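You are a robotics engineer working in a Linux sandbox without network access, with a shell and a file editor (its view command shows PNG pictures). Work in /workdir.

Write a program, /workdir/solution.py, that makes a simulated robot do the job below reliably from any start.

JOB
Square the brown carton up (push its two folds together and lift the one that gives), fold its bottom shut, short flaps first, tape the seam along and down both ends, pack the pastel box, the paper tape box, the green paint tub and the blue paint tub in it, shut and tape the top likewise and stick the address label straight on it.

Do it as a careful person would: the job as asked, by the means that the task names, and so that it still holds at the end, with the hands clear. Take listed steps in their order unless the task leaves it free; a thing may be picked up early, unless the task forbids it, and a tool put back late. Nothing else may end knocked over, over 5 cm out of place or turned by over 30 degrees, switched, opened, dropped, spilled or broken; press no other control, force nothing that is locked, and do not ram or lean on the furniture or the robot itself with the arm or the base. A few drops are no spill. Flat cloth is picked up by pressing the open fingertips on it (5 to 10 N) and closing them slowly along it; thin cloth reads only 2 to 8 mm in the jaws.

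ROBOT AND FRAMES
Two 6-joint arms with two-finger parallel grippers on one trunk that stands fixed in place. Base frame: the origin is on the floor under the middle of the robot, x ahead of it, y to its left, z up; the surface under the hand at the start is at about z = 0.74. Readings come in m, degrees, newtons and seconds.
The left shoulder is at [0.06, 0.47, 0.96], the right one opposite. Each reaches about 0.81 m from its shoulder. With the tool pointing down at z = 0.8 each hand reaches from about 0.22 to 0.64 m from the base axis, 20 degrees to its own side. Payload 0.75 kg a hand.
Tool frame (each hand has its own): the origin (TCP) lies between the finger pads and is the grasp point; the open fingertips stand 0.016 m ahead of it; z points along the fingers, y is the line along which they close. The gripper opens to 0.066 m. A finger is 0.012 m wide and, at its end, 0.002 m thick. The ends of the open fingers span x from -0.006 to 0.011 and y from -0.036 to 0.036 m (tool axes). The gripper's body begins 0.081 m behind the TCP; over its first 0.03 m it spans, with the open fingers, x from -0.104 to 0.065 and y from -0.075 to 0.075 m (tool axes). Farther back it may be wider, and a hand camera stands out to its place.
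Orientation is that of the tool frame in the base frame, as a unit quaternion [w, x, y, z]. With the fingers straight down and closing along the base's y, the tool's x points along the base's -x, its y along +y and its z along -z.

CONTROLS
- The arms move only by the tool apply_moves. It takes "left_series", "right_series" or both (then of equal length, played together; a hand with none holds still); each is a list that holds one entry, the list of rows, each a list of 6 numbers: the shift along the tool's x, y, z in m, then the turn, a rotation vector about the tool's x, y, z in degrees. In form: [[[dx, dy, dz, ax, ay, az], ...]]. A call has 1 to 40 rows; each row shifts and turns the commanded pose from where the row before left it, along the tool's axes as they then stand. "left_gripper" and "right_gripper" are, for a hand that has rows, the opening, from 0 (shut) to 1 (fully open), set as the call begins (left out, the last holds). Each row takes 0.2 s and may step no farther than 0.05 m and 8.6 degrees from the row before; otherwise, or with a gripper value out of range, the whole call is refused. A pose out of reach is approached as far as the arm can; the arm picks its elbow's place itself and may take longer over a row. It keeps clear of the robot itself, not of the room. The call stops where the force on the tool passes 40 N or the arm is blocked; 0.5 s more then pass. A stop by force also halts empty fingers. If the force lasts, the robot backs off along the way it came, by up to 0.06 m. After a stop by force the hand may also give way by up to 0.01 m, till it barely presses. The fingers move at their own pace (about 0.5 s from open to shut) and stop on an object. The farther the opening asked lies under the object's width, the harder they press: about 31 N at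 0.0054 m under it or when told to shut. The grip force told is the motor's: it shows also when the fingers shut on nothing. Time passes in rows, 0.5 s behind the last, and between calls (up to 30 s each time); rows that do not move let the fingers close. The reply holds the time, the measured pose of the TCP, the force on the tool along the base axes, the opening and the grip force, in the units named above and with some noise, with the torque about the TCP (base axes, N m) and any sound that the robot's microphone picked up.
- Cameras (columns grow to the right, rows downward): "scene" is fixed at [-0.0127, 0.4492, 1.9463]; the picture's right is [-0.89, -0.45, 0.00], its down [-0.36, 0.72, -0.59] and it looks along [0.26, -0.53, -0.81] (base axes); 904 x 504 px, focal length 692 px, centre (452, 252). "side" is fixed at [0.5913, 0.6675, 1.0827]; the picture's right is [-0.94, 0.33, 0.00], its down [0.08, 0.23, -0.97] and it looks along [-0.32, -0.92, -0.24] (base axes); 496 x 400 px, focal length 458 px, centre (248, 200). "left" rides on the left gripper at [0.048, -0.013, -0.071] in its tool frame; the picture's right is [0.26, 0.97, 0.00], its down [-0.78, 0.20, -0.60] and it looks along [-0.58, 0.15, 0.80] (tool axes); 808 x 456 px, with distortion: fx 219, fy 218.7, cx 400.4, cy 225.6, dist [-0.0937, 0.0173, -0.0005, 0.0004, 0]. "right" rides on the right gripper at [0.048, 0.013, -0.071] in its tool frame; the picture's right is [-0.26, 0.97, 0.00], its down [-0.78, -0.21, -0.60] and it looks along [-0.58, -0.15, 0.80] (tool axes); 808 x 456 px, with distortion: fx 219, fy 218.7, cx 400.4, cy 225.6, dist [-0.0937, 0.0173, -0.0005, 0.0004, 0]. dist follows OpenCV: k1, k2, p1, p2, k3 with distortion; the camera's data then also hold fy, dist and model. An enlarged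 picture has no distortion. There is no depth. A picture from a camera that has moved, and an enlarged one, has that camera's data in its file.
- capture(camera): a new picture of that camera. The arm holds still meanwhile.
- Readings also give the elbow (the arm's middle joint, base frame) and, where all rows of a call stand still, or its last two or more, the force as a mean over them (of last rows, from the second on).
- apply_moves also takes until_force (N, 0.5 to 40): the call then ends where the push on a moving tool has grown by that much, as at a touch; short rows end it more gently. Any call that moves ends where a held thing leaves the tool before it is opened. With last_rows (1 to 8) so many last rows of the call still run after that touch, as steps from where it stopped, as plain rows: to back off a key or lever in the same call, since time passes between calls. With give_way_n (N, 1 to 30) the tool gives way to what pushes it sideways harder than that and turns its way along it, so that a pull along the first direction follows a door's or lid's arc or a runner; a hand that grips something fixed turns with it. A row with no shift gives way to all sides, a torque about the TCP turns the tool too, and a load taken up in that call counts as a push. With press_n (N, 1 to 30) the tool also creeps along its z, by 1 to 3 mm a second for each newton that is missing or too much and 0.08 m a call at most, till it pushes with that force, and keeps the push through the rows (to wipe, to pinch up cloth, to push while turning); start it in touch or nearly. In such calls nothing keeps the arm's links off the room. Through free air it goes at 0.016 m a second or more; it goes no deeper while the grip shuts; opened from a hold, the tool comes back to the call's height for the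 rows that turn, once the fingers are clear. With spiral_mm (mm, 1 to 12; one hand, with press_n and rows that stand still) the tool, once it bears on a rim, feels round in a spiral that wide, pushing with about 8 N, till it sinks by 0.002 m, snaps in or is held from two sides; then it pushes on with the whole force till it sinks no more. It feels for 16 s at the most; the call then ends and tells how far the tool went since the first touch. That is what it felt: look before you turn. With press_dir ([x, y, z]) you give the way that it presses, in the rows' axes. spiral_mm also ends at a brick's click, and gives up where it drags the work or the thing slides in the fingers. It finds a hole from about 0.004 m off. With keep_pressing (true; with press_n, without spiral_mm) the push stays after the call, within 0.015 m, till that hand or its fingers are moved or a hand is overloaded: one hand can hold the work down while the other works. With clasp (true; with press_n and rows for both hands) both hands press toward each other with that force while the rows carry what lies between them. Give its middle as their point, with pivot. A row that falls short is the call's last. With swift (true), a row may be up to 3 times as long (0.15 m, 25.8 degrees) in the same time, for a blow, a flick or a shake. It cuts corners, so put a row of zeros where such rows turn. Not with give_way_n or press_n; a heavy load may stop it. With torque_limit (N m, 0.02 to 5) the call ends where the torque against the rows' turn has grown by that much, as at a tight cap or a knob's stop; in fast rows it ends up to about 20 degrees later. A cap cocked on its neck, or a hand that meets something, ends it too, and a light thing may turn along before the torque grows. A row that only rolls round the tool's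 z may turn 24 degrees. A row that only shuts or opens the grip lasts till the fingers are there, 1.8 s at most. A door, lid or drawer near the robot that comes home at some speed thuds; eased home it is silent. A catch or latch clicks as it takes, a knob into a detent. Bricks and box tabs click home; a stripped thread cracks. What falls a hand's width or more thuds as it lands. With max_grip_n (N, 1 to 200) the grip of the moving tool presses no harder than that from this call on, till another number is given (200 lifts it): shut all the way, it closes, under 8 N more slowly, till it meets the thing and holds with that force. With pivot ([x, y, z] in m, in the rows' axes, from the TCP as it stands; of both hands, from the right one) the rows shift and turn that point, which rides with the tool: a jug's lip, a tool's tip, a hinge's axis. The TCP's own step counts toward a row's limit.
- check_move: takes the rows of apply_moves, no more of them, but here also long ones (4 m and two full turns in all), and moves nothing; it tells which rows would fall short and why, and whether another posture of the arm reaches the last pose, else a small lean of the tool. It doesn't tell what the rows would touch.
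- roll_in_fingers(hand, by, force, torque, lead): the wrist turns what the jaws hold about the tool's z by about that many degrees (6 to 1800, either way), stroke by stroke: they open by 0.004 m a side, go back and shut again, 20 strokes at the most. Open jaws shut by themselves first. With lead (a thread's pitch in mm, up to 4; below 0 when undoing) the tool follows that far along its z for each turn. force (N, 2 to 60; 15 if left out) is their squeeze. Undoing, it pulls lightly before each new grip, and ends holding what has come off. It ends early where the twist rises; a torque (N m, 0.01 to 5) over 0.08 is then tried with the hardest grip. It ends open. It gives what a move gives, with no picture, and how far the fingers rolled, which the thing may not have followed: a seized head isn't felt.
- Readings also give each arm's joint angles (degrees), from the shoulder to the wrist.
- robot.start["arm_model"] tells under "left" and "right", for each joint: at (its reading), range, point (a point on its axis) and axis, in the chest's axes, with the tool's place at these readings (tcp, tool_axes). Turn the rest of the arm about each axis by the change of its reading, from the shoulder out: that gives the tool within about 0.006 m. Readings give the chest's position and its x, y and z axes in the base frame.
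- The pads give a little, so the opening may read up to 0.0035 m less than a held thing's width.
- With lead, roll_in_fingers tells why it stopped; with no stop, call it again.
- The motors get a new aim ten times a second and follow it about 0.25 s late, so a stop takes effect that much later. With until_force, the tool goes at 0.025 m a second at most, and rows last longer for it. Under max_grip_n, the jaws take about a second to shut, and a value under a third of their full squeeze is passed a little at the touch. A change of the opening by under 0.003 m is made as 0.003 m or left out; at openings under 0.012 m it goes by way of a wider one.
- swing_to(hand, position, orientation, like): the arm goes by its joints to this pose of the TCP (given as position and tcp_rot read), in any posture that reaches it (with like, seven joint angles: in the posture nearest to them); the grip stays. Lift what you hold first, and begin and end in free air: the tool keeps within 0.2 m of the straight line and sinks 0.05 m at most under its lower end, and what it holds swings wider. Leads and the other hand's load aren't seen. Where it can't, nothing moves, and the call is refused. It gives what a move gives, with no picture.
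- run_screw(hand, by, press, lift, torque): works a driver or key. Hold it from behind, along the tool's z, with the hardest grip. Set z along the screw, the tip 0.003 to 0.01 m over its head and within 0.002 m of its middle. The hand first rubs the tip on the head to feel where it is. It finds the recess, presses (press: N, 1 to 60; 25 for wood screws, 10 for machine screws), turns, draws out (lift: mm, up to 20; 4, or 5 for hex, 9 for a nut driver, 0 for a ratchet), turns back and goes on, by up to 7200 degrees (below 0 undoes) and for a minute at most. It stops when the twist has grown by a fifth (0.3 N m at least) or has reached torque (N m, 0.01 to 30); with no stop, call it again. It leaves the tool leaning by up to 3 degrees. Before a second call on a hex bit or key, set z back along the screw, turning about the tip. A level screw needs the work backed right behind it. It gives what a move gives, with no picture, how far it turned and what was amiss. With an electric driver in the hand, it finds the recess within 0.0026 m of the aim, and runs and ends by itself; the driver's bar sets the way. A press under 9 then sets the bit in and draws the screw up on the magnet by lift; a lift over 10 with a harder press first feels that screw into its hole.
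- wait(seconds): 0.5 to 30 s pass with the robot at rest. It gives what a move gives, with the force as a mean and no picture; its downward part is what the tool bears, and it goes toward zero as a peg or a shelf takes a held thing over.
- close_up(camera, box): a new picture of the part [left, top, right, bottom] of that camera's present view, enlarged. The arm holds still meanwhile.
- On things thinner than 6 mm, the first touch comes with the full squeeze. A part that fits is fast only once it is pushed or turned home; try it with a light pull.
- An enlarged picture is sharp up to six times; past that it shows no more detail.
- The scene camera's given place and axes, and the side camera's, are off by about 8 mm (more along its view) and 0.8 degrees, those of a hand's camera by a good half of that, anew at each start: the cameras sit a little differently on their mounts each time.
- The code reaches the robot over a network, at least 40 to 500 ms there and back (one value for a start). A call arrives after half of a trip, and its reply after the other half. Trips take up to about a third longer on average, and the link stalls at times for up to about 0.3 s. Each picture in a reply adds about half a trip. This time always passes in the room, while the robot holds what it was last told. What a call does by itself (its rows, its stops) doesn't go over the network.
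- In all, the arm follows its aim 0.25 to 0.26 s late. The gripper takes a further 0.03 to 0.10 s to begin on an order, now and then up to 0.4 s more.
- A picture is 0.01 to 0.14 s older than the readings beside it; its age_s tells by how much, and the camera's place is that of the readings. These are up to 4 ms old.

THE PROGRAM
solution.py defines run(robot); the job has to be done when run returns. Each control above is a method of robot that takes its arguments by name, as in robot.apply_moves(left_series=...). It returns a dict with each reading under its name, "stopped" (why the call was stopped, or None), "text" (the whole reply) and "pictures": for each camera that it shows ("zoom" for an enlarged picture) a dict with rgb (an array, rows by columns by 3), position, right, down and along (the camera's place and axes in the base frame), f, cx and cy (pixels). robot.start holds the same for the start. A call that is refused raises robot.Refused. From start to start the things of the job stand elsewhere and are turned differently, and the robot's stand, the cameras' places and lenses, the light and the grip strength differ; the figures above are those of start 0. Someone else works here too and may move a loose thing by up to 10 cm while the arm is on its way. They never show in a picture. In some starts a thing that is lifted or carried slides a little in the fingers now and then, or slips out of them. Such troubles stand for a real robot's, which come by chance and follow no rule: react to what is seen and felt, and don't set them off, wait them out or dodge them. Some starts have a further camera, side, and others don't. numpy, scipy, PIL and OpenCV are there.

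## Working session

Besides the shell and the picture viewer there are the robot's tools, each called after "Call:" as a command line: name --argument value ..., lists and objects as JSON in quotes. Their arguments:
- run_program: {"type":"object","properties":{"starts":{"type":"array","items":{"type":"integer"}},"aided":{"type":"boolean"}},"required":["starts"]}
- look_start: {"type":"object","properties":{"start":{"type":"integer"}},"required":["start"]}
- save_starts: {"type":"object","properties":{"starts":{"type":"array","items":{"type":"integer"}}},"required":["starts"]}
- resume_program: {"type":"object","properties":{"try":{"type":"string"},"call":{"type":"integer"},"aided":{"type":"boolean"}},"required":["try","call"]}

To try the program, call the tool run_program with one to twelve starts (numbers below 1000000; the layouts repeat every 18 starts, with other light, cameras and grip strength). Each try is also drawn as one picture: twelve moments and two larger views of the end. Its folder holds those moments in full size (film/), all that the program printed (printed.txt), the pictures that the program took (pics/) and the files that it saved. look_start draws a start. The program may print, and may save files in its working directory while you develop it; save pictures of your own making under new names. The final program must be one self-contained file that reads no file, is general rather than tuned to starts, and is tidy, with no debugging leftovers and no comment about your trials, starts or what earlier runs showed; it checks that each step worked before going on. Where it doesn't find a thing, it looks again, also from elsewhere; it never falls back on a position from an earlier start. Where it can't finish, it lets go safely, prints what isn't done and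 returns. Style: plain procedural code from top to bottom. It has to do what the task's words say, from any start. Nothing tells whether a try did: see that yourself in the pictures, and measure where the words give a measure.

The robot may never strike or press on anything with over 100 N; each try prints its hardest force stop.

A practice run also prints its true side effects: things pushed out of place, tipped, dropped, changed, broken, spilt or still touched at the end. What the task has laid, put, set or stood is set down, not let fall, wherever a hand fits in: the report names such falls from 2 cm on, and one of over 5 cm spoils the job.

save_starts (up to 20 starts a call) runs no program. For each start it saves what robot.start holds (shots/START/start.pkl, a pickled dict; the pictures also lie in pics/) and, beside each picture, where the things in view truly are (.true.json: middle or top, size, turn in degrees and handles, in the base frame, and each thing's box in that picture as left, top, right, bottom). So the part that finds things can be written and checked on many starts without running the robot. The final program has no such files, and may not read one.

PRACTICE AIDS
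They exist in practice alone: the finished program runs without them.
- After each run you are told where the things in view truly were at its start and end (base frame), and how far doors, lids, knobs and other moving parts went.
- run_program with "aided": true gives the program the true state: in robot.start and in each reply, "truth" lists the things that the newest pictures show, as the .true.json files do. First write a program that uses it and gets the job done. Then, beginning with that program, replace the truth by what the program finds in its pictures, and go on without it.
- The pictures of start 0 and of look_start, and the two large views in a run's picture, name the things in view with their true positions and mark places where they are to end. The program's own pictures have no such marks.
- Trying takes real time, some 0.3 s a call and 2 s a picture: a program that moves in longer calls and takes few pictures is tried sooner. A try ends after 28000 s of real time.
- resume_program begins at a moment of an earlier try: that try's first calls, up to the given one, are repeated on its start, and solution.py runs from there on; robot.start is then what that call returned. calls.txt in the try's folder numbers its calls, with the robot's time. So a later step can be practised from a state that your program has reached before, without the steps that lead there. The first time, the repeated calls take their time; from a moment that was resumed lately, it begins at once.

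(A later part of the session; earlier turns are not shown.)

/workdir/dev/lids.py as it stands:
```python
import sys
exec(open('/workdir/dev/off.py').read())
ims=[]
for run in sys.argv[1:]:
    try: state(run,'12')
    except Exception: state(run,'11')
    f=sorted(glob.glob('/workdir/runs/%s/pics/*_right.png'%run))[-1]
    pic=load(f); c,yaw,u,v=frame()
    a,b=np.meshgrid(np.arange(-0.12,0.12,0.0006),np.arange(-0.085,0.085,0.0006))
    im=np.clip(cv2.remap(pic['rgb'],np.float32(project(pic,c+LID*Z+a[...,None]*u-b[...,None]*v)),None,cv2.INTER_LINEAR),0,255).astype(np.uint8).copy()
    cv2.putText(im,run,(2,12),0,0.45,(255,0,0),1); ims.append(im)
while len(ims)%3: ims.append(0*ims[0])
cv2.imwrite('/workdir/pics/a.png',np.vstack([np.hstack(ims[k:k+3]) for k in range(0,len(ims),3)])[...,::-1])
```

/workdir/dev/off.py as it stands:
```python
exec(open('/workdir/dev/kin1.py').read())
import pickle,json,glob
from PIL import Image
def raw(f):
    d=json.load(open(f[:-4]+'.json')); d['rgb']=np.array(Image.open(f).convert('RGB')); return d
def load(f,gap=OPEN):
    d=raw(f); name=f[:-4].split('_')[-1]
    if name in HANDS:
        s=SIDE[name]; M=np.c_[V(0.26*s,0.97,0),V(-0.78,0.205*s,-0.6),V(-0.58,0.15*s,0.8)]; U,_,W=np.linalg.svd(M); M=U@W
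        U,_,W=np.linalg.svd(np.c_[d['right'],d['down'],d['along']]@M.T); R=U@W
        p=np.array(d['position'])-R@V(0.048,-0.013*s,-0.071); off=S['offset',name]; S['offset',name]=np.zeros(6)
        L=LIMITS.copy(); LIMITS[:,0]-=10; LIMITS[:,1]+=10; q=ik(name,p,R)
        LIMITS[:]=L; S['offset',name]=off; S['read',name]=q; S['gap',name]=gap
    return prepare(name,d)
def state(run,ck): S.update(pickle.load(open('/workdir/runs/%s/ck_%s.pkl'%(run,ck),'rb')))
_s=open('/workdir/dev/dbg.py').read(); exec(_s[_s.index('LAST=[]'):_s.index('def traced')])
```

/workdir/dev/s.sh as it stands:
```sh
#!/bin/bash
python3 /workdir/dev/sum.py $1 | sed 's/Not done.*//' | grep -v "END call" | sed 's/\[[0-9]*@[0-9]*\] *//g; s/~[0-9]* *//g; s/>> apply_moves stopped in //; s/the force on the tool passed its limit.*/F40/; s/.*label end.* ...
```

Call:
run_program --starts '[150,151,152,153,154,155,156,157,158,159,160,161]' --aided true

```text
start 150: the program ran to its end; ended at 1635 s after 615 calls; force stops 0; side effects: none; picture: runs/103_start150/film.png
truly, at the start (base frame, m): brown carton middle [0.427, -0.101, 0.742], turned -69.0 degrees; pastel box middle [0.306, 0.134, 0.75], turned -95.0 degrees; brown carton inside top [0.385, -0.117, 0.813], turned -69.0 degrees; paper tape box middle [0.416, 0.078, 0.755], turned -100.0 degrees; green paint tub middle [0.282, 0.004, 0.76], turned 41.0 degrees; blue paint tub middle [0.391, 0.195, 0.76], turned -31.0 degrees; address label middle [0.555, 0.085, 0.815], turned -92.0 degrees; green brush pen cap middle [0.267, 0.29, 0.768], turned -90.0 degrees; brown carton left bottom flap middle [0.339, -0.102, 0.748], turned to 0.0 degrees (shut 90.0, open 0.0); brown carton front bottom flap middle [0.346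, -0.131, 0.742], turned to 0.0 degrees (shut 90.0, open 0.0); brown carton back bottom flap middle [0.395, -0.262, 0.751], turned to 0.0 degrees (shut 90.0, open 0.0); orange brush pen cap middle [0.267, 0.33, 0.768], turned -90.0 degrees; brown carton left wall middle [0.417, -0.073, 0.748], turned to 2.0 degrees (shut 90.0, open 0.0); pillar knob middle [0.472, 0.3, 0.765], turned -90.0 degrees; brown carton left top flap middle [0.494, -0.044, 0.748], turned to 0.0 degrees (shut 90.0, open 0.0); brown carton back wall middle [0.476, -0.232, 0.751], turned to 178.0 degrees (shut 90.0, open 0.0)
truly, at the end (base frame, m): brown carton middle [0.307, -0.192, 0.792], turned 152.0 degrees; pastel box middle [0.397, -0.139, 0.757], turned -115.0 degrees; brown carton inside top [0.341, -0.128, 0.748], turned 152.0 degrees; paper tape box middle [0.342, -0.113, 0.759], turned -119.0 degrees; green paint tub middle [0.354, -0.091, 0.794], turned -14.0 degrees; blue paint tub middle [0.331, -0.132, 0.794], turned -110.0 degrees; address label middle [0.354, -0.098, 0.845], turned -118.0 degrees; pink brush pen cap middle [0.267, 0.37, 0.768], turned -90.0 degrees; orange brush pen cap middle [0.267, 0.33, 0.768], turned -90.0 degrees; blue brush pen cap middle [0.267, 0.41, 0.768], turned -90.0 degrees; brown carton front top flap middle [0.324, -0.16, 0.843], turned to 90.4 degrees (shut 90.0, open 0.0); green brush pen cap middle [0.267, 0.29, 0.768], turned -90.0 degrees; red brush pen cap middle [0.267, 0.45, 0.768], turned -90.0 degrees; pen deck middle [0.357, 0.41, 0.756], turned -90.0 degrees; brown carton left top flap middle [0.396, -0.16, 0.834], turned to 98.9 degrees (shut 90.0, open 0.0); cap board middle [0.267, 0.41, 0.751], turned -90.0 degrees
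truly, parts that move: brown carton left bottom flap turns from 90 (shut) to 0 (open) degrees: 0 at the start, 0 to 167.3 on the way, 89.7 at the end; brown carton front bottom flap turns from 90 (shut) to 0 (open) degrees: 0 at the start, -0.2 to 90.5 on the way, 90 at the end; brown carton back bottom flap turns from 90 (shut) to 0 (open) degrees: 0 at the start, 0 to 90.6 on the way, 90 at the end; brown carton left wall turns from 90 (shut) to 0 (open) degrees: 2 at the start, 2 to 135 on the way, 87.3 at the end; brown carton left top flap turns from 90 (shut) to 0 (open) degrees: 0 at the start, 0 to 162.9 on the way, 98.9 at the end; brown carton back wall turns from 90 (shut) to 0 (open) degrees: 178 at the start, 45 to 178 on the way, 92.7 at the end; brown carton back top flap turns from 90 (shut) to 0 (open) degrees: 0 at the start, -80.6 to 90.6 on the way, 90.6 at the end; brown carton front top flap turns from 90 (shut) to 0 (open) degrees: 0 at the start, -81.2 to 90.6 on the way, 90.4 at the end

start 151: the program ran to its end; ended at 1881 s after 736 calls; force stops 0; side effects: none; picture: runs/103_start151/film.png
truly, at the start (base frame, m): brown carton middle [0.351, -0.136, 0.742], turned -67.0 degrees; pastel box middle [0.305, 0.077, 0.75], turned -4.0 degrees; brown carton inside top [0.311, -0.154, 0.813], turned -67.0 degrees; paper tape box middle [0.4, 0.196, 0.755], turned -26.0 degrees; green paint tub middle [0.51, -0.047, 0.76], turned -75.0 degrees; blue paint tub middle [0.429, 0.042, 0.76], turned 22.0 degrees; address label middle [0.535, 0.093, 0.815], turned -66.0 degrees; green brush pen cap middle [0.267, 0.29, 0.768], turned -90.0 degrees; brown carton left wall middle [0.339, -0.108, 0.748], turned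 to 2.0 degrees (shut 90.0, open 0.0); brown carton left bottom flap middle [0.264, -0.141, 0.748], turned to 0.0 degrees (shut 90.0, open 0.0); brown carton front bottom flap middle [0.272, -0.171, 0.742], turned to 0.0 degrees (shut 90.0, open 0.0); orange brush pen cap middle [0.267, 0.33, 0.768], turned -90.0 degrees; brown carton left top flap middle [0.415, -0.076, 0.748], turned to 0.0 degrees (shut 90.0, open 0.0); brown carton back wall middle [0.407, -0.264, 0.751], turned to 178.0 degrees (shut 90.0, open 0.0); brown carton front top flap middle [0.431, -0.102, 0.742], turned to 0.0 degrees (shut 90.0, open 0.0); brown carton back bottom flap middle [0.328, -0.299, 0.751], turned to 0.0 degrees (shut 90.0, open 0.0)
truly, at the end (base frame, m): brown carton middle [0.308, -0.195, 0.793], turned 151.0 degrees; pastel box middle [0.396, -0.148, 0.757], turned -114.0 degrees; brown carton inside top [0.342, -0.132, 0.748], turned 151.0 degrees; paper tape box middle [0.343, -0.118, 0.759], turned -119.0 degrees; green paint tub middle [0.355, -0.096, 0.794], turned -57.0 degrees; blue paint tub middle [0.332, -0.137, 0.794], turned -33.0 degrees; address label middle [0.353, -0.101, 0.845], turned -119.0 degrees; pink brush pen cap middle [0.267, 0.37, 0.768], turned -90.0 degrees; orange brush pen cap middle [0.267, 0.33, 0.768], turned -90.0 degrees; blue brush pen cap middle [0.267, 0.41, 0.768], turned -90.0 degrees; green brush pen cap middle [0.267, 0.29, 0.768], turned -90.0 degrees; brown carton front top flap middle [0.325, -0.164, 0.843], turned to 90.2 degrees (shut 90.0, open 0.0); red brush pen cap middle [0.267, 0.45, 0.768], turned -90.0 degrees; pen deck middle [0.357, 0.41, 0.756], turned -90.0 degrees; purple brush pen cap middle [0.267, 0.49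, 0.768], turned -90.0 degrees; cap board middle [0.267, 0.41, 0.751], turned -90.0 degrees
truly, parts that move: brown carton left wall turns from 90 (shut) to 0 (open) degrees: 2 at the start, 2 to 132 on the way, 87.2 at the end; brown carton left bottom flap turns from 90 (shut) to 0 (open) degrees: 0 at the start, 0 to 172 on the way, 89.7 at the end; brown carton front bottom flap turns from 90 (shut) to 0 (open) degrees: 0 at the start, -0.4 to 90.5 on the way, 90 at the end; brown carton left top flap turns from 90 (shut) to 0 (open) degrees: 0 at the start, 0 to 159.4 on the way, 92.4 at the end; brown carton back wall turns from 90 (shut) to 0 (open) degrees: 178 at the start, 48 to 178 on the way, 92.8 at the end; brown carton front top flap turns from 90 (shut) to 0 (open) degrees: 0 at the start, -80.9 to 90.4 on the way, 90.2 at the end; brown carton back bottom flap turns from 90 (shut) to 0 (open) degrees: 0 at the start, 0 to 90.6 on the way, 90 at the end; brown carton back top flap turns from 90 (shut) to 0 (open) degrees: 0 at the start, -80.7 to 90.5 on the way, 90.5 at the end

start 152: the program ran to its end; ended at 1859 s after 717 calls; force stops 1, the hardest at 40 N; side effects: none; picture: runs/103_start152/film.png
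truly, at the start (base frame, m): brown carton middle [0.277, -0.089, 0.742], turned -102.0 degrees; pastel box middle [0.359, 0.074, 0.75], turned -3.0 degrees; brown carton inside top [0.234, -0.08, 0.813], turned -102.0 degrees; paper tape box middle [0.348, 0.205, 0.755], turned -137.0 degrees; green paint tub middle [0.263, 0.09, 0.76], turned 59.0 degrees; blue paint tub middle [0.476, -0.002, 0.76], turned 94.0 degrees; address label middle [0.517, 0.156, 0.815], turned -127.0 degrees; brown carton back top flap middle [0.334, -0.244, 0.751], turned to 0.0 degrees (shut 90.0, open 0.0); brown carton front top flap middle [0.362, -0.107, 0.742], turned to 0.0 degrees (shut 90.0, open 0.0); brown carton left top flap middle [0.364, -0.076, 0.748], turned to 0.0 degrees (shut 90.0, open 0.0); brown carton back wall middle [0.249, -0.226, 0.751], turned to 178.0 degrees (shut 90.0, open 0.0); brown carton left wall middle [0.283, -0.06, 0.748], turned to 2.0 degrees (shut 90.0, open 0.0); brown carton back bottom flap middle [0.164, -0.209, 0.751], turned to 0.0 degrees (shut 90.0, open 0.0); leaflet middle [0.667, -0.186, 0.873], turned -88.0 degrees; brown carton front bottom flap middle [0.193, -0.072, 0.742], turned to 0.0 degrees (shut 90.0, open 0.0); brown carton left bottom flap middle [0.203, -0.043, 0.748], turned to 0.0 degrees (shut 90.0, open 0.0)
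truly, at the end (base frame, m): brown carton middle [0.312, -0.189, 0.792], turned 152.0 degrees; pastel box middle [0.405, -0.139, 0.757], turned -114.0 degrees; brown carton inside top [0.345, -0.126, 0.748], turned 152.0 degrees; paper tape box middle [0.349, -0.109, 0.759], turned 61.0 degrees; green paint tub middle [0.36, -0.09, 0.794], turned -36.0 degrees; blue paint tub middle [0.339, -0.13, 0.794], turned 25.0 degrees; address label middle [0.359, -0.097, 0.845], turned -118.0 degrees; brown carton front top flap middle [0.328, -0.158, 0.843], turned to 90.4 degrees (shut 90.0, open 0.0); orange brush pen cap middle [0.217, 0.38, 0.768], turned -90.0 degrees; green brush pen cap middle [0.217, 0.34, 0.768], turned -90.0 degrees; pillar knob middle [0.422, 0.35, 0.765], turned -90.0 degrees; pen deck middle [0.307, 0.46, 0.756], turned -90.0 degrees; brown carton left top flap middle [0.401, -0.157, 0.832], turned to 101.1 degrees (shut 90.0, open 0.0); deck rest middle [0.307, 0.46, 0.746], turned -90.0 degrees; pillar middle [0.482, 0.35, 0.78], turned -90.0 degrees; pillar middle [0.482, 0.41, 0.78], turned -90.0 degrees
truly, parts that move: brown carton back top flap turns from 90 (shut) to 0 (open) degrees: 0 at the start, -80.8 to 90.7 on the way, 90.6 at the end; brown carton front top flap turns from 90 (shut) to 0 (open) degrees: 0 at the start, -81.2 to 90.6 on the way, 90.4 at the end; brown carton left top flap turns from 90 (shut) to 0 (open) degrees: 0 at the start, -0.1 to 167.7 on the way, 101.1 at the end; brown carton back wall turns from 90 (shut) to 0 (open) degrees: 178 at the start, 45 to 178 on the way, 92.8 at the end; brown carton left wall turns from 90 (shut) to 0 (open) degrees: 2 at the start, 2 to 135 on the way, 87.2 at the end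; brown carton back bottom flap turns from 90 (shut) to 0 (open) degrees: 0 at the start, 0 to 90.6 on the way, 90 at the end; brown carton front bottom flap turns from 90 (shut) to 0 (open) degrees: 0 at the start, 0 to 90.5 on the way, 90 at the end; brown carton left bottom flap turns from 90 (shut) to 0 (open) degrees: 0 at the start, 0 to 163.5 on the way, 89.7 at the end

start 153: the program ran to its end; ended at 1629 s after 651 calls; force stops 0; side effects: none; picture: runs/103_start153/film.png
truly, at the start (base frame, m): brown carton middle [0.429, -0.145, 0.742], turned -95.0 degrees; pastel box middle [0.439, 0.044, 0.75], turned 179.0 degrees; brown carton inside top [0.384, -0.141, 0.813], turned -95.0 degrees; paper tape box middle [0.482, 0.16, 0.755], turned 15.0 degrees; green paint tub middle [0.605, -0.06, 0.76], turned -156.0 degrees; blue paint tub middle [0.359, 0.128, 0.76], turned -107.0 degrees; address label middle [0.592, 0.11, 0.815], turned -91.0 degrees; brown carton back bottom flap middle [0.33, -0.276, 0.751], turned to 0.0 degrees (shut 90.0, open 0.0); brown carton front bottom flap middle [0.343, -0.137, 0.742], turned to 0.0 degrees (shut 90.0, open 0.0); brown carton left bottom flap middle [0.35, -0.107, 0.748], turned to 0.0 degrees (shut 90.0, open 0.0); brown carton back wall middle [0.416, -0.284, 0.751], turned to 178.0 degrees (shut 90.0, open 0.0); brown carton left wall middle [0.432, -0.115, 0.748], turned to 2.0 degrees (shut 90.0, open 0.0); brown carton back top flap middle [0.502, -0.292, 0.751], turned to 0.0 degrees (shut 90.0, open 0.0); brown carton left top flap middle [0.514, -0.122, 0.748], turned to 0.0 degrees (shut 90.0, open 0.0); brown carton front top flap middle [0.515, -0.153, 0.742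], turned to 0.0 degrees (shut 90.0, open 0.0); green brush pen cap middle [0.317, 0.34, 0.768], turned -90.0 degrees
truly, at the end (base frame, m): brown carton middle [0.31, -0.191, 0.793], turned 151.0 degrees; pastel box middle [0.402, -0.139, 0.757], turned 60.0 degrees; brown carton inside top [0.345, -0.128, 0.748], turned 151.0 degrees; paper tape box middle [0.349, -0.11, 0.759], turned -119.0 degrees; green paint tub middle [0.36, -0.089, 0.794], turned -132.0 degrees; blue paint tub middle [0.338, -0.132, 0.794], turned -177.0 degrees; address label middle [0.361, -0.099, 0.845], turned -120.0 degrees; green brush pen cap middle [0.317, 0.34, 0.768], turned -90.0 degrees; orange brush pen cap middle [0.317, 0.38, 0.768], turned -90.0 degrees; pink brush pen cap middle [0.317, 0.42, 0.768], turned -90.0 degrees; brown carton front top flap middle [0.327, -0.16, 0.843], turned to 90.4 degrees (shut 90.0, open 0.0); blue brush pen cap middle [0.317, 0.46, 0.768], turned -90.0 degrees; brown carton left top flap middle [0.4, -0.161, 0.833], turned to 99.7 degrees (shut 90.0, open 0.0); red brush pen cap middle [0.317, 0.5, 0.768], turned -90.0 degrees; cap board middle [0.317, 0.46, 0.751], turned -90.0 degrees; pen deck middle [0.407, 0.46, 0.756], turned -90.0 degrees
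truly, parts that move: brown carton back bottom flap turns from 90 (shut) to 0 (open) degrees: 0 at the start, 0 to 90.6 on the way, 90 at the end; brown carton front bottom flap turns from 90 (shut) to 0 (open) degrees: 0 at the start, -0.3 to 90.6 on the way, 89.9 at the end; brown carton left bottom flap turns from 90 (shut) to 0 (open) degrees: 0 at the start, 0 to 163.5 on the way, 89.7 at the end; brown carton back wall turns from 90 (shut) to 0 (open) degrees: 178 at the start, 45.4 to 178 on the way, 92.8 at the end; brown carton left wall turns from 90 (shut) to 0 (open) degrees: 2 at the start, 2 to 134.6 on the way, 87.2 at the end; brown carton back top flap turns from 90 (shut) to 0 (open) degrees: 0 at the start, -79.5 to 90.5 on the way, 90.5 at the end; brown carton left top flap turns from 90 (shut) to 0 (open) degrees: 0 at the start, 0 to 164.6 on the way, 99.7 at the end; brown carton front top flap turns from 90 (shut) to 0 (open) degrees: 0 at the start, -80.5 to 90.6 on the way, 90.4 at the end

start 154: the program ran to its end; ended at 1680 s after 650 calls; force stops 0; side effects: none; picture: runs/103_start154/film.png
truly, at the start (base frame, m): brown carton middle [0.438, -0.145, 0.742], turned -101.0 degrees; pastel box middle [0.456, 0.055, 0.75], turned 62.0 degrees; brown carton inside top [0.394, -0.136, 0.813], turned -101.0 degrees; paper tape box middle [0.381, 0.2, 0.755], turned -26.0 degrees; green paint tub middle [0.259, 0.043, 0.76], turned 146.0 degrees; blue paint tub middle [0.269, 0.198, 0.76], turned -92.0 degrees; address label middle [0.574, 0.093, 0.815], turned -66.0 degrees; brown carton left bottom flap middle [0.363, -0.099, 0.748], turned to 0.0 degrees (shut 90.0, open 0.0); brown carton front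 bottom flap middle [0.353, -0.128, 0.742], turned to 0.0 degrees (shut 90.0, open 0.0); brown carton back bottom flap middle [0.326, -0.266, 0.751], turned to 0.0 degrees (shut 90.0, open 0.0); brown carton left wall middle [0.444, -0.115, 0.748], turned to 2.0 degrees (shut 90.0, open 0.0); brown carton back wall middle [0.411, -0.282, 0.751], turned to 178.0 degrees (shut 90.0, open 0.0); brown carton left top flap middle [0.525, -0.131, 0.748], turned to 0.0 degrees (shut 90.0, open 0.0); brown carton front top flap middle [0.523, -0.161, 0.742], turned to 0.0 degrees (shut 90.0, open 0.0); green brush pen cap middle [0.267, 0.29, 0.768], turned -90.0 degrees; brown carton back top flap middle [0.496, -0.299, 0.751], turned to 0.0 degrees (shut 90.0, open 0.0)
truly, at the end (base frame, m): brown carton middle [0.313, -0.189, 0.792], turned 151.0 degrees; pastel box middle [0.412, -0.141, 0.757], turned 61.0 degrees; brown carton inside top [0.348, -0.127, 0.748], turned 151.0 degrees; paper tape box middle [0.355, -0.108, 0.759], turned -119.0 degrees; green paint tub middle [0.367, -0.087, 0.794], turned 89.0 degrees; blue paint tub middle [0.343, -0.129, 0.794], turned -159.0 degrees; address label middle [0.364, -0.098, 0.845], turned -120.0 degrees; pink brush pen cap middle [0.267, 0.37, 0.768], turned -90.0 degrees; orange brush pen cap middle [0.267, 0.33, 0.768], turned -90.0 degrees; blue brush pen cap middle [0.267, 0.41, 0.768], turned -90.0 degrees; green brush pen cap middle [0.267, 0.29, 0.768], turned -90.0 degrees; brown carton front top flap middle [0.331, -0.158, 0.843], turned to 90.3 degrees (shut 90.0, open 0.0); red brush pen cap middle [0.267, 0.45, 0.768], turned -90.0 degrees; pen deck middle [0.357, 0.41, 0.756], turned -90.0 degrees; purple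 brush pen cap middle [0.267, 0.49, 0.768], turned -90.0 degrees; cap board middle [0.267, 0.41, 0.751], turned -90.0 degrees
truly, parts that move: brown carton left bottom flap turns from 90 (shut) to 0 (open) degrees: 0 at the start, 0 to 163.6 on the way, 89.7 at the end; brown carton front bottom flap turns from 90 (shut) to 0 (open) degrees: 0 at the start, -0.3 to 90.5 on the way, 90 at the end; brown carton back bottom flap turns from 90 (shut) to 0 (open) degrees: 0 at the start, 0 to 90.5 on the way, 90 at the end; brown carton left wall turns from 90 (shut) to 0 (open) degrees: 2 at the start, 2 to 134 on the way, 87.2 at the end; brown carton back wall turns from 90 (shut) to 0 (open) degrees: 178 at the start, 46 to 178 on the way, 92.8 at the end; brown carton left top flap turns from 90 (shut) to 0 (open) degrees: 0 at the start, 0 to 161.4 on the way, 94.4 at the end; brown carton front top flap turns from 90 (shut) to 0 (open) degrees: 0 at the start, -81.2 to 90.5 on the way, 90.3 at the end; brown carton back top flap turns from 90 (shut) to 0 (open) degrees: 0 at the start, -81.1 to 90.5 on the way, 90.5 at the end

start 155: the program ran to its end; ended at 1882 s after 682 calls; force stops 0; side effects: none; picture: runs/103_start155/film.png
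truly, at the start (base frame, m): brown carton middle [0.453, -0.225, 0.742], turned -94.0 degrees; pastel box middle [0.289, -0.065, 0.75], turned 9.0 degrees; brown carton inside top [0.409, -0.222, 0.813], turned -94.0 degrees; paper tape box middle [0.395, 0.02, 0.755], turned 105.0 degrees; green paint tub middle [0.228, -0.177, 0.76], turned 74.0 degrees; blue paint tub middle [0.276, 0.027, 0.76], turned -175.0 degrees; address label middle [0.473, 0.043, 0.815], turned -87.0 degrees; brown carton back wall middle [0.443, -0.365, 0.751], turned to 178.0 degrees (shut 90.0, open 0.0); brown carton back bottom flap middle [0.357, -0.358, 0.751], turned to 0.0 degrees (shut 90.0, open 0.0); brown carton front bottom flap middle [0.367, -0.219, 0.742], turned to 0.0 degrees (shut 90.0, open 0.0); brown carton back top flap middle [0.529, -0.371, 0.751], turned to 0.0 degrees (shut 90.0, open 0.0); brown carton left bottom flap middle [0.373, -0.189, 0.748], turned to 0.0 degrees (shut 90.0, open 0.0); brown carton left wall middle [0.455, -0.195, 0.748], turned to 2.0 degrees (shut 90.0, open 0.0); brown carton front top flap middle [0.539, -0.231, 0.742], turned to 0.0 degrees (shut 90.0, open 0.0); brown carton left top flap middle [0.538, -0.201, 0.748], turned to 0.0 degrees (shut 90.0, open 0.0); green brush pen cap middle [0.217, 0.19, 0.768], turned -90.0 degrees
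truly, at the end (base frame, m): brown carton middle [0.313, -0.184, 0.792], turned 151.0 degrees; pastel box middle [0.406, -0.133, 0.757], turned 62.0 degrees; brown carton inside top [0.348, -0.121, 0.748], turned 151.0 degrees; paper tape box middle [0.351, -0.102, 0.759], turned 61.0 degrees; green paint tub middle [0.364, -0.081, 0.794], turned 135.0 degrees; blue paint tub middle [0.34, -0.123, 0.794], turned 128.0 degrees; address label middle [0.365, -0.098, 0.845], turned -111.0 degrees; brown carton front top flap middle [0.331, -0.152, 0.843], turned to 90.4 degrees (shut 90.0, open 0.0); blue brush pen cap middle [0.217, 0.31, 0.768], turned -90.0 degrees; pen deck middle [0.307, 0.31, 0.756], turned -90.0 degrees; pink brush pen cap middle [0.217, 0.27, 0.768], turned -90.0 degrees; deck rest middle [0.307, 0.31, 0.746], turned -90.0 degrees; brown carton left top flap middle [0.403, -0.152, 0.832], turned to 101.0 degrees (shut 90.0, open 0.0); cap board middle [0.217, 0.31, 0.751], turned -90.0 degrees; orange brush pen cap middle [0.217, 0.23, 0.768], turned -90.0 degrees; green brush pen cap middle [0.217, 0.19, 0.768], turned -90.0 degrees
truly, parts that move: brown carton back wall turns from 90 (shut) to 0 (open) degrees: 178 at the start, 46.2 to 178 on the way, 92.8 at the end; brown carton back bottom flap turns from 90 (shut) to 0 (open) degrees: 0 at the start, 0 to 90.6 on the way, 90 at the end; brown carton front bottom flap turns from 90 (shut) to 0 (open) degrees: 0 at the start, -0.2 to 90.6 on the way, 90 at the end; brown carton back top flap turns from 90 (shut) to 0 (open) degrees: 0 at the start, -84.6 to 90.6 on the way, 90.6 at the end; brown carton left bottom flap turns from 90 (shut) to 0 (open) degrees: 0 at the start, 0 to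 169.6 on the way, 89.7 at the end; brown carton left wall turns from 90 (shut) to 0 (open) degrees: 2 at the start, 2 to 133.8 on the way, 87.2 at the end; brown carton front top flap turns from 90 (shut) to 0 (open) degrees: 0 at the start, -78.4 to 90.6 on the way, 90.4 at the end; brown carton left top flap turns from 90 (shut) to 0 (open) degrees: 0 at the start, 0 to 166.8 on the way, 101 at the end

start 156: the program ran to its end; ended at 1765 s after 690 calls; force stops 0; side effects: none; picture: runs/103_start156/film.png
truly, at the start (base frame, m): brown carton middle [0.365, -0.162, 0.742], turned -110.0 degrees; pastel box middle [0.366, 0.089, 0.75], turned -71.0 degrees; brown carton inside top [0.323, -0.146, 0.813], turned -110.0 degrees; paper tape box middle [0.226, 0.086, 0.755], turned 70.0 degrees; green paint tub middle [0.321, 0.185, 0.76], turned 151.0 degrees; blue paint tub middle [0.215, -0.038, 0.76], turned 165.0 degrees; address label middle [0.525, 0.083, 0.815], turned -97.0 degrees; brown carton left bottom flap middle [0.298, -0.105, 0.748], turned to 0.0 degrees (shut 90.0, open 0.0); brown carton left wall middle [0.376, -0.133, 0.748], turned to 2.0 degrees (shut 90.0, open 0.0); brown carton front bottom flap middle [0.284, -0.132, 0.742], turned to 0.0 degrees (shut 90.0, open 0.0); brown carton left top flap middle [0.453, -0.162, 0.748], turned to 0.0 degrees (shut 90.0, open 0.0); brown carton back bottom flap middle [0.236, -0.263, 0.751], turned to 0.0 degrees (shut 90.0, open 0.0); brown carton back wall middle [0.317, -0.293, 0.751], turned to 178.0 degrees (shut 90.0, open 0.0); brown carton front top flap middle [0.446, -0.191, 0.742], turned to 0.0 degrees (shut 90.0, open 0.0); brown carton back top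 flap middle [0.398, -0.323, 0.751], turned to 0.0 degrees (shut 90.0, open 0.0); green brush pen cap middle [0.217, 0.29, 0.768], turned -90.0 degrees
truly, at the end (base frame, m): brown carton middle [0.305, -0.19, 0.793], turned 153.0 degrees; pastel box middle [0.401, -0.137, 0.757], turned -116.0 degrees; brown carton inside top [0.338, -0.127, 0.748], turned 153.0 degrees; paper tape box middle [0.345, -0.106, 0.759], turned 64.0 degrees; green paint tub middle [0.355, -0.086, 0.794], turned 80.0 degrees; address label middle [0.353, -0.094, 0.845], turned -117.0 degrees; pink brush pen cap middle [0.217, 0.37, 0.768], turned -90.0 degrees; orange brush pen cap middle [0.217, 0.33, 0.768], turned -90.0 degrees; brown carton front top flap middle [0.322, -0.159, 0.843], turned to 90.4 degrees (shut 90.0, open 0.0); pen deck middle [0.307, 0.41, 0.756], turned -90.0 degrees; green brush pen cap middle [0.217, 0.29, 0.768], turned -90.0 degrees; deck rest middle [0.307, 0.41, 0.746], turned -90.0 degrees; brown carton left top flap middle [0.394, -0.157, 0.832], turned to 101.1 degrees (shut 90.0, open 0.0); cap board middle [0.217, 0.41, 0.751], turned -90.0 degrees; blue tape gun middle [0.38, -0.505, 0.769], turned 3.0 degrees; pillar middle [0.482, 0.3, 0.78], turned -90.0 degrees
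truly, parts that move: brown carton left bottom flap turns from 90 (shut) to 0 (open) degrees: 0 at the start, 0 to 160.9 on the way, 89.7 at the end; brown carton left wall turns from 90 (shut) to 0 (open) degrees: 2 at the start, 2 to 133.3 on the way, 87.2 at the end; brown carton front bottom flap turns from 90 (shut) to 0 (open) degrees: 0 at the start, 0 to 90.5 on the way, 89.9 at the end; brown carton left top flap turns from 90 (shut) to 0 (open) degrees: 0 at the start, 0 to 166.2 on the way, 101.1 at the end; brown carton back bottom flap turns from 90 (shut) to 0 (open) degrees: 0 at the start, 0 to 90.6 on the way, 89.9 at the end; brown carton back wall turns from 90 (shut) to 0 (open) degrees: 178 at the start, 46.7 to 178 on the way, 92.8 at the end; brown carton front top flap turns from 90 (shut) to 0 (open) degrees: 0 at the start, -81.7 to 90.6 on the way, 90.4 at the end; brown carton back top flap turns from 90 (shut) to 0 (open) degrees: 0 at the start, -80.5 to 90.5 on the way, 90.5 at the end

start 157: the program ran to its end; ended at 1587 s after 660 calls; force stops 0; side effects: none; picture: runs/103_start157/film.png
truly, at the start (base frame, m): brown carton middle [0.323, -0.182, 0.742], turned -77.0 degrees; pastel box middle [0.363, 0.009, 0.75], turned 17.0 degrees; brown carton inside top [0.28, -0.192, 0.813], turned -77.0 degrees; paper tape box middle [0.458, 0.198, 0.755], turned 148.0 degrees; green paint tub middle [0.315, 0.113, 0.76], turned 87.0 degrees; blue paint tub middle [0.24, 0.151, 0.76], turned 20.0 degrees; address label middle [0.488, 0.072, 0.815], turned -109.0 degrees; label feeder middle [0.524, 0.06, 0.777], turned -109.0 degrees; pillar knob middle [0.422, 0.3, 0.765], turned -90.0 degrees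; green brush pen cap middle [0.217, 0.29, 0.768], turned -90.0 degrees; brown carton left wall middle [0.316, -0.153, 0.748], turned to 2.0 degrees (shut 90.0, open 0.0); pillar middle [0.482, 0.3, 0.78], turned -90.0 degrees; brown carton left bottom flap middle [0.236, -0.172, 0.748], turned to 0.0 degrees (shut 90.0, open 0.0); brown carton left top flap middle [0.396, -0.134, 0.748], turned to 0.0 degrees (shut 90.0, open 0.0); brown carton front bottom flap middle [0.239, -0.202, 0.742], turned to 0.0 degrees (shut 90.0, open 0.0); orange brush pen cap middle [0.217, 0.33, 0.768], turned -90.0 degrees
truly, at the end (base frame, m): brown carton middle [0.307, -0.192, 0.792], turned 151.0 degrees; pastel box middle [0.397, -0.142, 0.757], turned 59.0 degrees; brown carton inside top [0.341, -0.129, 0.748], turned 151.0 degrees; paper tape box middle [0.344, -0.113, 0.759], turned 60.0 degrees; green paint tub middle [0.357, -0.089, 0.794], turned 22.0 degrees; blue paint tub middle [0.333, -0.135, 0.794], turned -54.0 degrees; address label middle [0.361, -0.103, 0.845], turned -119.0 degrees; brown carton front top flap middle [0.324, -0.161, 0.843], turned to 90.5 degrees (shut 90.0, open 0.0); pink brush pen cap middle [0.217, 0.37, 0.768], turned -90.0 degrees; orange brush pen cap middle [0.217, 0.33, 0.768], turned -90.0 degrees; blue brush pen cap middle [0.217, 0.41, 0.768], turned -90.0 degrees; pen deck middle [0.307, 0.41, 0.756], turned -90.0 degrees; green brush pen cap middle [0.217, 0.29, 0.768], turned -90.0 degrees; red brush pen cap middle [0.217, 0.45, 0.768], turned -90.0 degrees; brown carton left top flap middle [0.397, -0.161, 0.832], turned to 102.2 degrees (shut 90.0, open 0.0); deck rest middle [0.307, 0.41, 0.746], turned -90.0 degrees
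truly, parts that move: brown carton left wall turns from 90 (shut) to 0 (open) degrees: 2 at the start, 2 to 132.8 on the way, 87.2 at the end; brown carton left bottom flap turns from 90 (shut) to 0 (open) degrees: 0 at the start, 0 to 164.7 on the way, 91.6 at the end; brown carton left top flap turns from 90 (shut) to 0 (open) degrees: 0 at the start, 0 to 167.9 on the way, 102.2 at the end; brown carton front bottom flap turns from 90 (shut) to 0 (open) degrees: 0 at the start, 0 to 90.6 on the way, 90 at the end; brown carton front top flap turns from 90 (shut) to 0 (open) degrees: 0 at the start, -81.5 to 90.7 on the way, 90.5 at the end; brown carton back bottom flap turns from 90 (shut) to 0 (open) degrees: 0 at the start, 0 to 90.6 on the way, 90 at the end; brown carton back wall turns from 90 (shut) to 0 (open) degrees: 178 at the start, 47.2 to 178 on the way, 92.8 at the end; brown carton back top flap turns from 90 (shut) to 0 (open) degrees: 0 at the start, -79.8 to 90.6 on the way, 90.6 at the end

start 158: the program ran to its end; ended at 2106 s after 700 calls; force stops 0; side effects: none; picture: runs/103_start158/film.png
truly, at the start (base frame, m): brown carton middle [0.399, -0.245, 0.742], turned -69.0 degrees; pastel box middle [0.447, -0.04, 0.75], turned -4.0 degrees; brown carton inside top [0.358, -0.262, 0.813], turned -69.0 degrees; paper tape box middle [0.452, 0.068, 0.755], turned 23.0 degrees; green paint tub middle [0.359, 0.058, 0.76], turned 4.0 degrees; blue paint tub middle [0.311, 0.165, 0.76], turned 135.0 degrees; address label middle [0.563, 0.05, 0.815], turned -96.0 degrees; brown carton left wall middle [0.388, -0.217, 0.748], turned to 2.0 degrees (shut 90.0, open 0.0); brown carton left bottom flap middle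 [0.311, -0.247, 0.748], turned to 0.0 degrees (shut 90.0, open 0.0); brown carton front bottom flap middle [0.319, -0.277, 0.742], turned to 0.0 degrees (shut 90.0, open 0.0); brown carton left top flap middle [0.465, -0.187, 0.748], turned to 0.0 degrees (shut 90.0, open 0.0); brown carton front top flap middle [0.479, -0.214, 0.742], turned to 0.0 degrees (shut 90.0, open 0.0); green brush pen cap middle [0.317, 0.24, 0.768], turned -90.0 degrees; brown carton back wall middle [0.45, -0.376, 0.751], turned to 178.0 degrees (shut 90.0, open 0.0); brown carton back bottom flap middle [0.37, -0.407, 0.751], turned to 0.0 degrees (shut 90.0, open 0.0); brown carton back top flap middle [0.53, -0.344, 0.751], turned to 0.0 degrees (shut 90.0, open 0.0)
truly, at the end (base frame, m): brown carton middle [0.304, -0.196, 0.793], turned 151.0 degrees; pastel box middle [0.401, -0.146, 0.757], turned 61.0 degrees; brown carton inside top [0.338, -0.134, 0.748], turned 151.0 degrees; paper tape box middle [0.346, -0.115, 0.759], turned 60.0 degrees; green paint tub middle [0.357, -0.093, 0.794], turned -76.0 degrees; blue paint tub middle [0.333, -0.137, 0.794], turned 66.0 degrees; address label middle [0.356, -0.107, 0.845], turned -119.0 degrees; pink brush pen cap middle [0.317, 0.32, 0.768], turned -90.0 degrees; brown carton front top flap middle [0.321, -0.165, 0.843], turned to 90.4 degrees (shut 90.0, open 0.0); orange brush pen cap middle [0.317, 0.28, 0.768], turned -90.0 degrees; green brush pen cap middle [0.317, 0.24, 0.768], turned -90.0 degrees; cap board middle [0.317, 0.36, 0.751], turned -90.0 degrees; brown carton left top flap middle [0.394, -0.166, 0.835], turned to 97.4 degrees (shut 90.0, open 0.0); pen deck middle [0.407, 0.36, 0.756], turned -90.0 degrees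; deck rest middle [0.407, 0.36, 0.746], turned -90.0 degrees; brown carton back top flap middle [0.352, -0.099, 0.843], turned to 90.5 degrees (shut 90.0, open 0.0)
truly, parts that move: brown carton left wall turns from 90 (shut) to 0 (open) degrees: 2 at the start, 2 to 133.3 on the way, 87.9 at the end; brown carton left bottom flap turns from 90 (shut) to 0 (open) degrees: 0 at the start, 0 to 165.3 on the way, 89.7 at the end; brown carton front bottom flap turns from 90 (shut) to 0 (open) degrees: 0 at the start, -0.6 to 90.6 on the way, 90 at the end; brown carton left top flap turns from 90 (shut) to 0 (open) degrees: 0 at the start, 0 to 162.5 on the way, 97.4 at the end; brown carton front top flap turns from 90 (shut) to 0 (open) degrees: 0 at the start, -80.4 to 90.6 on the way, 90.4 at the end; brown carton back wall turns from 90 (shut) to 0 (open) degrees: 178 at the start, 46.7 to 178 on the way, 92.1 at the end; brown carton back bottom flap turns from 90 (shut) to 0 (open) degrees: 0 at the start, 0 to 90.6 on the way, 90 at the end; brown carton back top flap turns from 90 (shut) to 0 (open) degrees: 0 at the start, -80.5 to 90.6 on the way, 90.5 at the end

start 159: the program ran to its end; ended at 1881 s after 713 calls; force stops 0; side effects: none; picture: runs/103_start159/film.png
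truly, at the start (base frame, m): pastel box middle [0.342, -0.015, 0.75], turned -4.0 degrees; brown carton inside top [0.319, -0.269, 0.813], turned 25.0 degrees; paper tape box middle [0.394, 0.083, 0.755], turned -39.0 degrees; green paint tub middle [0.248, 0.018, 0.76], turned -20.0 degrees; blue paint tub middle [0.279, 0.141, 0.76], turned 94.0 degrees; address label middle [0.536, -0.004, 0.815], turned -87.0 degrees; blue tape gun middle [0.402, -0.521, 0.769], turned 15.0 degrees; brown carton left bottom flap middle [0.307, -0.316, 0.748], turned to 0.0 degrees (shut 90.0, open 0.0); brown carton front bottom flap middle [0.336, -0.306, 0.742], turned to 0.0 degrees (shut 90.0, open 0.0); brown carton back bottom flap middle [0.463, -0.247, 0.751], turned to 0.0 degrees (shut 90.0, open 0.0); brown carton right bottom flap middle [0.489, -0.231, 0.744], turned to -0.0 degrees (shut 90.0, open 0.0); brown carton left wall middle [0.272, -0.241, 0.748], turned to 2.0 degrees (shut 90.0, open 0.0); brown carton back top flap middle [0.39, -0.091, 0.751], turned to 0.0 degrees (shut 90.0, open 0.0); brown carton back wall middle [0.426, -0.169, 0.751], turned to 178.0 degrees (shut 90.0, open 0.0); brown carton right top flap middle [0.419, -0.082, 0.744], turned to -0.0 degrees (shut 90.0, open 0.0); leaflet middle [0.698, -0.304, 0.873], turned -87.0 degrees
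truly, at the end (base frame, m): brown carton middle [0.298, -0.195, 0.792], turned 150.0 degrees; pastel box middle [0.391, -0.145, 0.757], turned -118.0 degrees; brown carton inside top [0.334, -0.133, 0.748], turned 150.0 degrees; paper tape box middle [0.34, -0.113, 0.759], turned -120.0 degrees; green paint tub middle [0.35, -0.093, 0.794], turned -73.0 degrees; blue paint tub middle [0.326, -0.134, 0.794], turned 31.0 degrees; address label middle [0.349, -0.104, 0.845], turned -119.0 degrees; brown carton front top flap middle [0.316, -0.164, 0.843], turned to 90.2 degrees (shut 90.0, open 0.0); blue brush pen cap middle [0.217, 0.36, 0.768], turned -90.0 degrees; pink brush pen cap middle [0.217, 0.32, 0.768], turned -90.0 degrees; pen deck middle [0.307, 0.36, 0.756], turned -90.0 degrees; orange brush pen cap middle [0.217, 0.28, 0.768], turned -90.0 degrees; deck rest middle [0.307, 0.36, 0.746], turned -90.0 degrees; brown carton left top flap middle [0.388, -0.166, 0.837], turned to 93.7 degrees (shut 90.0, open 0.0); green brush pen cap middle [0.217, 0.24, 0.768], turned -90.0 degrees; cap board middle [0.217, 0.36, 0.751], turned -90.0 degrees
truly, parts that move: brown carton left bottom flap turns from 90 (shut) to 0 (open) degrees: 0 at the start, 0 to 164.5 on the way, 89.7 at the end; brown carton front bottom flap turns from 90 (shut) to 0 (open) degrees: 0 at the start, 0 to 90.6 on the way, 90 at the end; brown carton back bottom flap turns from 90 (shut) to 0 (open) degrees: 0 at the start, 0 to 90.6 on the way, 90 at the end; brown carton right bottom flap turns from 90 (shut) to 0 (open) degrees: -0 at the start, -0.1 to 162.9 on the way, 96.1 at the end; brown carton left wall turns from 90 (shut) to 0 (open) degrees: 2 at the start, 2 to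 132.9 on the way, 87.3 at the end; brown carton back top flap turns from 90 (shut) to 0 (open) degrees: 0 at the start, -80.3 to 90.6 on the way, 90.6 at the end; brown carton back wall turns from 90 (shut) to 0 (open) degrees: 178 at the start, 47.1 to 178 on the way, 92.7 at the end; brown carton right top flap turns from 90 (shut) to 0 (open) degrees: -0 at the start, -0.1 to 163.6 on the way, 99.6 at the end

start 160: the program ran to its end; ended at 1909 s after 745 calls; force stops 0; side effects: none; picture: runs/103_start160/film.png
truly, at the start (base frame, m): brown carton middle [0.381, -0.217, 0.742], turned -75.0 degrees; pastel box middle [0.415, 0.026, 0.75], turned 39.0 degrees; brown carton inside top [0.338, -0.229, 0.813], turned -75.0 degrees; paper tape box middle [0.288, 0.038, 0.755], turned 42.0 degrees; green paint tub middle [0.214, -0.095, 0.76], turned 97.0 degrees; blue paint tub middle [0.41, 0.217, 0.76], turned 170.0 degrees; address label middle [0.515, 0.079, 0.815], turned -84.0 degrees; brown carton back wall middle [0.418, -0.352, 0.751], turned to 178.0 degrees (shut 90.0, open 0.0); brown carton left wall middle [0.373, -0.188, 0.748], turned to 2.0 degrees (shut 90.0, open 0.0); brown carton back top flap middle [0.501, -0.33, 0.751], turned to 0.0 degrees (shut 90.0, open 0.0); brown carton front top flap middle [0.464, -0.195, 0.742], turned to 0.0 degrees (shut 90.0, open 0.0); brown carton left top flap middle [0.452, -0.167, 0.748], turned to 0.0 degrees (shut 90.0, open 0.0); brown carton back bottom flap middle [0.334, -0.375, 0.751], turned to 0.0 degrees (shut 90.0, open 0.0); brown carton front bottom flap middle [0.298, -0.24, 0.742], turned to 0.0 degrees (shut 90.0, open 0.0); brown carton left bottom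 flap middle [0.293, -0.21, 0.748], turned to 0.0 degrees (shut 90.0, open 0.0); leaflet middle [0.691, -0.251, 0.873], turned -86.0 degrees
truly, at the end (base frame, m): brown carton middle [0.313, -0.192, 0.792], turned 151.0 degrees; pastel box middle [0.402, -0.143, 0.757], turned 61.0 degrees; brown carton inside top [0.348, -0.13, 0.748], turned 151.0 degrees; paper tape box middle [0.348, -0.112, 0.759], turned 60.0 degrees; green paint tub middle [0.359, -0.09, 0.794], turned 164.0 degrees; blue paint tub middle [0.336, -0.133, 0.794], turned 87.0 degrees; address label middle [0.361, -0.1, 0.845], turned -119.0 degrees; brown carton front top flap middle [0.33, -0.161, 0.843], turned to 90.4 degrees (shut 90.0, open 0.0); pink brush pen cap middle [0.217, 0.37, 0.768], turned -90.0 degrees; orange brush pen cap middle [0.217, 0.33, 0.768], turned -90.0 degrees; blue brush pen cap middle [0.217, 0.41, 0.768], turned -90.0 degrees; pen deck middle [0.307, 0.41, 0.756], turned -90.0 degrees; green brush pen cap middle [0.217, 0.29, 0.768], turned -90.0 degrees; red brush pen cap middle [0.217, 0.45, 0.768], turned -90.0 degrees; pillar knob middle [0.422, 0.36, 0.765], turned -90.0 degrees; deck rest middle [0.307, 0.41, 0.746], turned -90.0 degrees
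truly, parts that move: brown carton back wall turns from 90 (shut) to 0 (open) degrees: 178 at the start, 45.1 to 178 on the way, 92.7 at the end; brown carton left wall turns from 90 (shut) to 0 (open) degrees: 2 at the start, 2 to 134.9 on the way, 87.3 at the end; brown carton back top flap turns from 90 (shut) to 0 (open) degrees: 0 at the start, -80.7 to 90.6 on the way, 90.6 at the end; brown carton front top flap turns from 90 (shut) to 0 (open) degrees: 0 at the start, -79.6 to 90.6 on the way, 90.4 at the end; brown carton left top flap turns from 90 (shut) to 0 (open) degrees: 0 at the start, 0 to 163.7 on the way, 99.2 at the end; brown carton back bottom flap turns from 90 (shut) to 0 (open) degrees: 0 at the start, 0 to 90.6 on the way, 90 at the end; brown carton front bottom flap turns from 90 (shut) to 0 (open) degrees: 0 at the start, -0.5 to 90.4 on the way, 90 at the end; brown carton left bottom flap turns from 90 (shut) to 0 (open) degrees: 0 at the start, 0 to 161.8 on the way, 89.7 at the end

start 161: the program ran to its end; ended at 1801 s after 714 calls; force stops 2, the hardest at 40 N; side effects: none; picture: runs/103_start161/film.png
truly, at the start (base frame, m): brown carton middle [0.389, -0.182, 0.742], turned -88.0 degrees; pastel box middle [0.479, 0.019, 0.75], turned 54.0 degrees; brown carton inside top [0.345, -0.184, 0.813], turned -88.0 degrees; paper tape box middle [0.544, 0.142, 0.755], turned -137.0 degrees; green paint tub middle [0.301, 0.079, 0.76], turned 51.0 degrees; blue paint tub middle [0.328, -0.009, 0.76], turned -12.0 degrees; address label middle [0.572, 0.009, 0.815], turned -84.0 degrees; brown carton left wall middle [0.388, -0.152, 0.748], turned to 2.0 degrees (shut 90.0, open 0.0); brown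 carton left bottom flap middle [0.306, -0.155, 0.748], turned to 0.0 degrees (shut 90.0, open 0.0); brown carton front bottom flap middle [0.303, -0.185, 0.742], turned to 0.0 degrees (shut 90.0, open 0.0); brown carton back wall middle [0.395, -0.322, 0.751], turned to 178.0 degrees (shut 90.0, open 0.0); brown carton back bottom flap middle [0.309, -0.325, 0.751], turned to 0.0 degrees (shut 90.0, open 0.0); brown carton left top flap middle [0.47, -0.148, 0.748], turned to 0.0 degrees (shut 90.0, open 0.0); brown carton front top flap middle [0.475, -0.178, 0.742], turned to 0.0 degrees (shut 90.0, open 0.0); brown carton back top flap middle [0.481, -0.318, 0.751], turned to 0.0 degrees (shut 90.0, open 0.0); green brush pen cap middle [0.267, 0.24, 0.768], turned -90.0 degrees
truly, at the end (base frame, m): brown carton middle [0.304, -0.199, 0.792], turned 151.0 degrees; pastel box middle [0.402, -0.144, 0.757], turned 62.0 degrees; brown carton inside top [0.338, -0.136, 0.748], turned 151.0 degrees; paper tape box middle [0.345, -0.113, 0.759], turned 62.0 degrees; green paint tub middle [0.353, -0.096, 0.794], turned -15.0 degrees; blue paint tub middle [0.332, -0.136, 0.794], turned -71.0 degrees; address label middle [0.352, -0.102, 0.845], turned -119.0 degrees; brown carton front top flap middle [0.321, -0.168, 0.843], turned to 90.4 degrees (shut 90.0, open 0.0); blue brush pen cap middle [0.267, 0.36, 0.768], turned -90.0 degrees; pink brush pen cap middle [0.267, 0.32, 0.768], turned -90.0 degrees; orange brush pen cap middle [0.267, 0.28, 0.768], turned -90.0 degrees; pen deck middle [0.357, 0.36, 0.756], turned -90.0 degrees; brown carton left top flap middle [0.393, -0.168, 0.834], turned to 97.7 degrees (shut 90.0, open 0.0); cap board middle [0.267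, 0.36, 0.751], turned -90.0 degrees; green brush pen cap middle [0.267, 0.24, 0.768], turned -90.0 degrees; deck rest middle [0.357, 0.36, 0.746], turned -90.0 degrees
truly, parts that move: brown carton left wall turns from 90 (shut) to 0 (open) degrees: 2 at the start, 2 to 123 on the way, 87.2 at the end; brown carton left bottom flap turns from 90 (shut) to 0 (open) degrees: 0 at the start, 0 to 163.8 on the way, 89.7 at the end; brown carton front bottom flap turns from 90 (shut) to 0 (open) degrees: 0 at the start, -0.4 to 90.8 on the way, 90 at the end; brown carton back wall turns from 90 (shut) to 0 (open) degrees: 178 at the start, 57 to 178 on the way, 92.8 at the end; brown carton back bottom flap turns from 90 (shut) to 0 (open) degrees: 0 at the start, -1 to 90.8 on the way, 90 at the end; brown carton left top flap turns from 90 (shut) to 0 (open) degrees: 0 at the start, -0.3 to 162.5 on the way, 97.7 at the end; brown carton front top flap turns from 90 (shut) to 0 (open) degrees: 0 at the start, -80.7 to 90.5 on the way, 90.4 at the end; brown carton back top flap turns from 90 (shut) to 0 (open) degrees: 0 at the start, -81 to 90.6 on the way, 90.6 at the end
```

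```bash
cd /workdir; dev/s.sh 103; python3 dev/lids.py $(ls runs | grep ^103_) 
```

```text
 103_start150 short(l95 r100 l0 r0) R R R RR RR R RR RR R RR R R S tapeTrue [g6@309] short(l90 r98 l99 r101) R R R RR R RR R RR RR R R R SRS tapeTrue [g13@609]   label -3,33,53 1 
 103_start151 short(l94 r101 l0 r0) R R R RR RR R RR RR R RR R R S tapeTrue [g6@419] short(l90 r98 l92 r97) R R R RR R RR R RR R RR R RSR S tapeTrue [g13@731]   label 0,34,53 -0 
 103_start152 !90 grasp [left, green paint tub] False     204 row 4 (left hand): F40  short(l96 r100 l0 r0) R R R RR RR R RR RR R RR R R S tapeTrue [g6@398] short(l90 r97 l101 r101) R R R RR R RR R RR R RR R RSR S tapeTrue [g13@712]   label 3,34,53 0 
 103_start153 !107 grasp [left, paper tape box] False short(l99 r100 l1 r0) R R R RR RR R RR RR R RR R R S tapeTrue [g6@341] short(l90 r97 l100 r95) R R R RR R RR R RR RR R R SRSR S tapeTrue [g13@646]   label 2,33,53 -1 
 103_start154 short(l97 r98 l0 r0) R R R RR RR R RR RR R RR R R S tapeTrue [g6@332] short(l90 r94 l94 r97) R R R R RR R RR RR R RR R SR S tapeTrue [g13@645]   label 4,37,53 -0 
 103_start155 short(l99 r98 l0 r0) R R R RR RR R RR RR R RR R R S tapeTrue [g6@355] short(l90 r95 l101 r101) R R R RR R RR R RR RR R R R S tapeTrue [g13@677]   label 4,31,53 9 
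 103_start156 !73 grasp [right, blue paint tub] False !130 grasp [left, paper tape box] False short(l98 r101 l0 r0) R R R RR RR R RR RR R RR !358 see_hang -> False R R S tapeTrue [g6@382] short(l90 r98 l101 r95) R R R R RR RR R RR R RR R R S tapeTrue [g13@685]   label -6,31,53 -0 
 103_start157 short(l100 r98 l0 r0) R R R R RR R RR RR R RR R R S tapeTrue [g6@330] short(l? r95 l102 r99) R R R RR R RR RR R RR R R R S tapeTrue [g13@655]   label 6,31,53 0 
 103_start158 short(l98 r97 l1 r0) R R R RR R R RR R RR RR R R S tapeTrue R R R RR R RR RR R RR RR R R S tapeTrue [g6@391] short(l90 r94 l97 r96) R R R RR RR R RR RR R RR R R SRS tapeTrue [g13@694]   label 6,28,53 -0 
 103_start159 !112 grasp [left, pastel box] False short(l100 r99 l0 r0) R R R RR RR R RR RR R RR R R S tapeTrue [g6@401] short(l90 r96 l94 r100) R R R R RR RR R RR RR R R RSR S tapeTrue [g13@707]   label -3,28,53 0 
 103_start160 short(l94 r100 l0 r0) R R R R RR RR R RR RR R S tapeFalse     338 >> apply_moves right hand out of reach, approached as far as the arm can: row 14 (row 14: the arm would meet the robot's body  R R R RR R R RR RR RR R R R S tapeTrue     417 >> apply_moves right hand out of reach, approached as far as the arm can: row 16 (row 16: the arm would meet the robot's body  [g6@430] short(l90 r97 l99 r101) R SR R RR R RR R RR RR R R SR S tapeTrue [g13@739]   label 6,37,53 1 
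 103_start161 !65 grasp [left, green paint tub] False     182 row 3 (right hand): F40      185 >> swing_to stopped (right hand): F40  short(l108 r108 l0 r0) R R R RR RR R RR RR R RR R R S tapeTrue [g6@402] short(l90 r96 l98 r101) R R R RR R RR R RR R RR R R S tapeTrue [g13@708]   label -4,37,53 -0 
```

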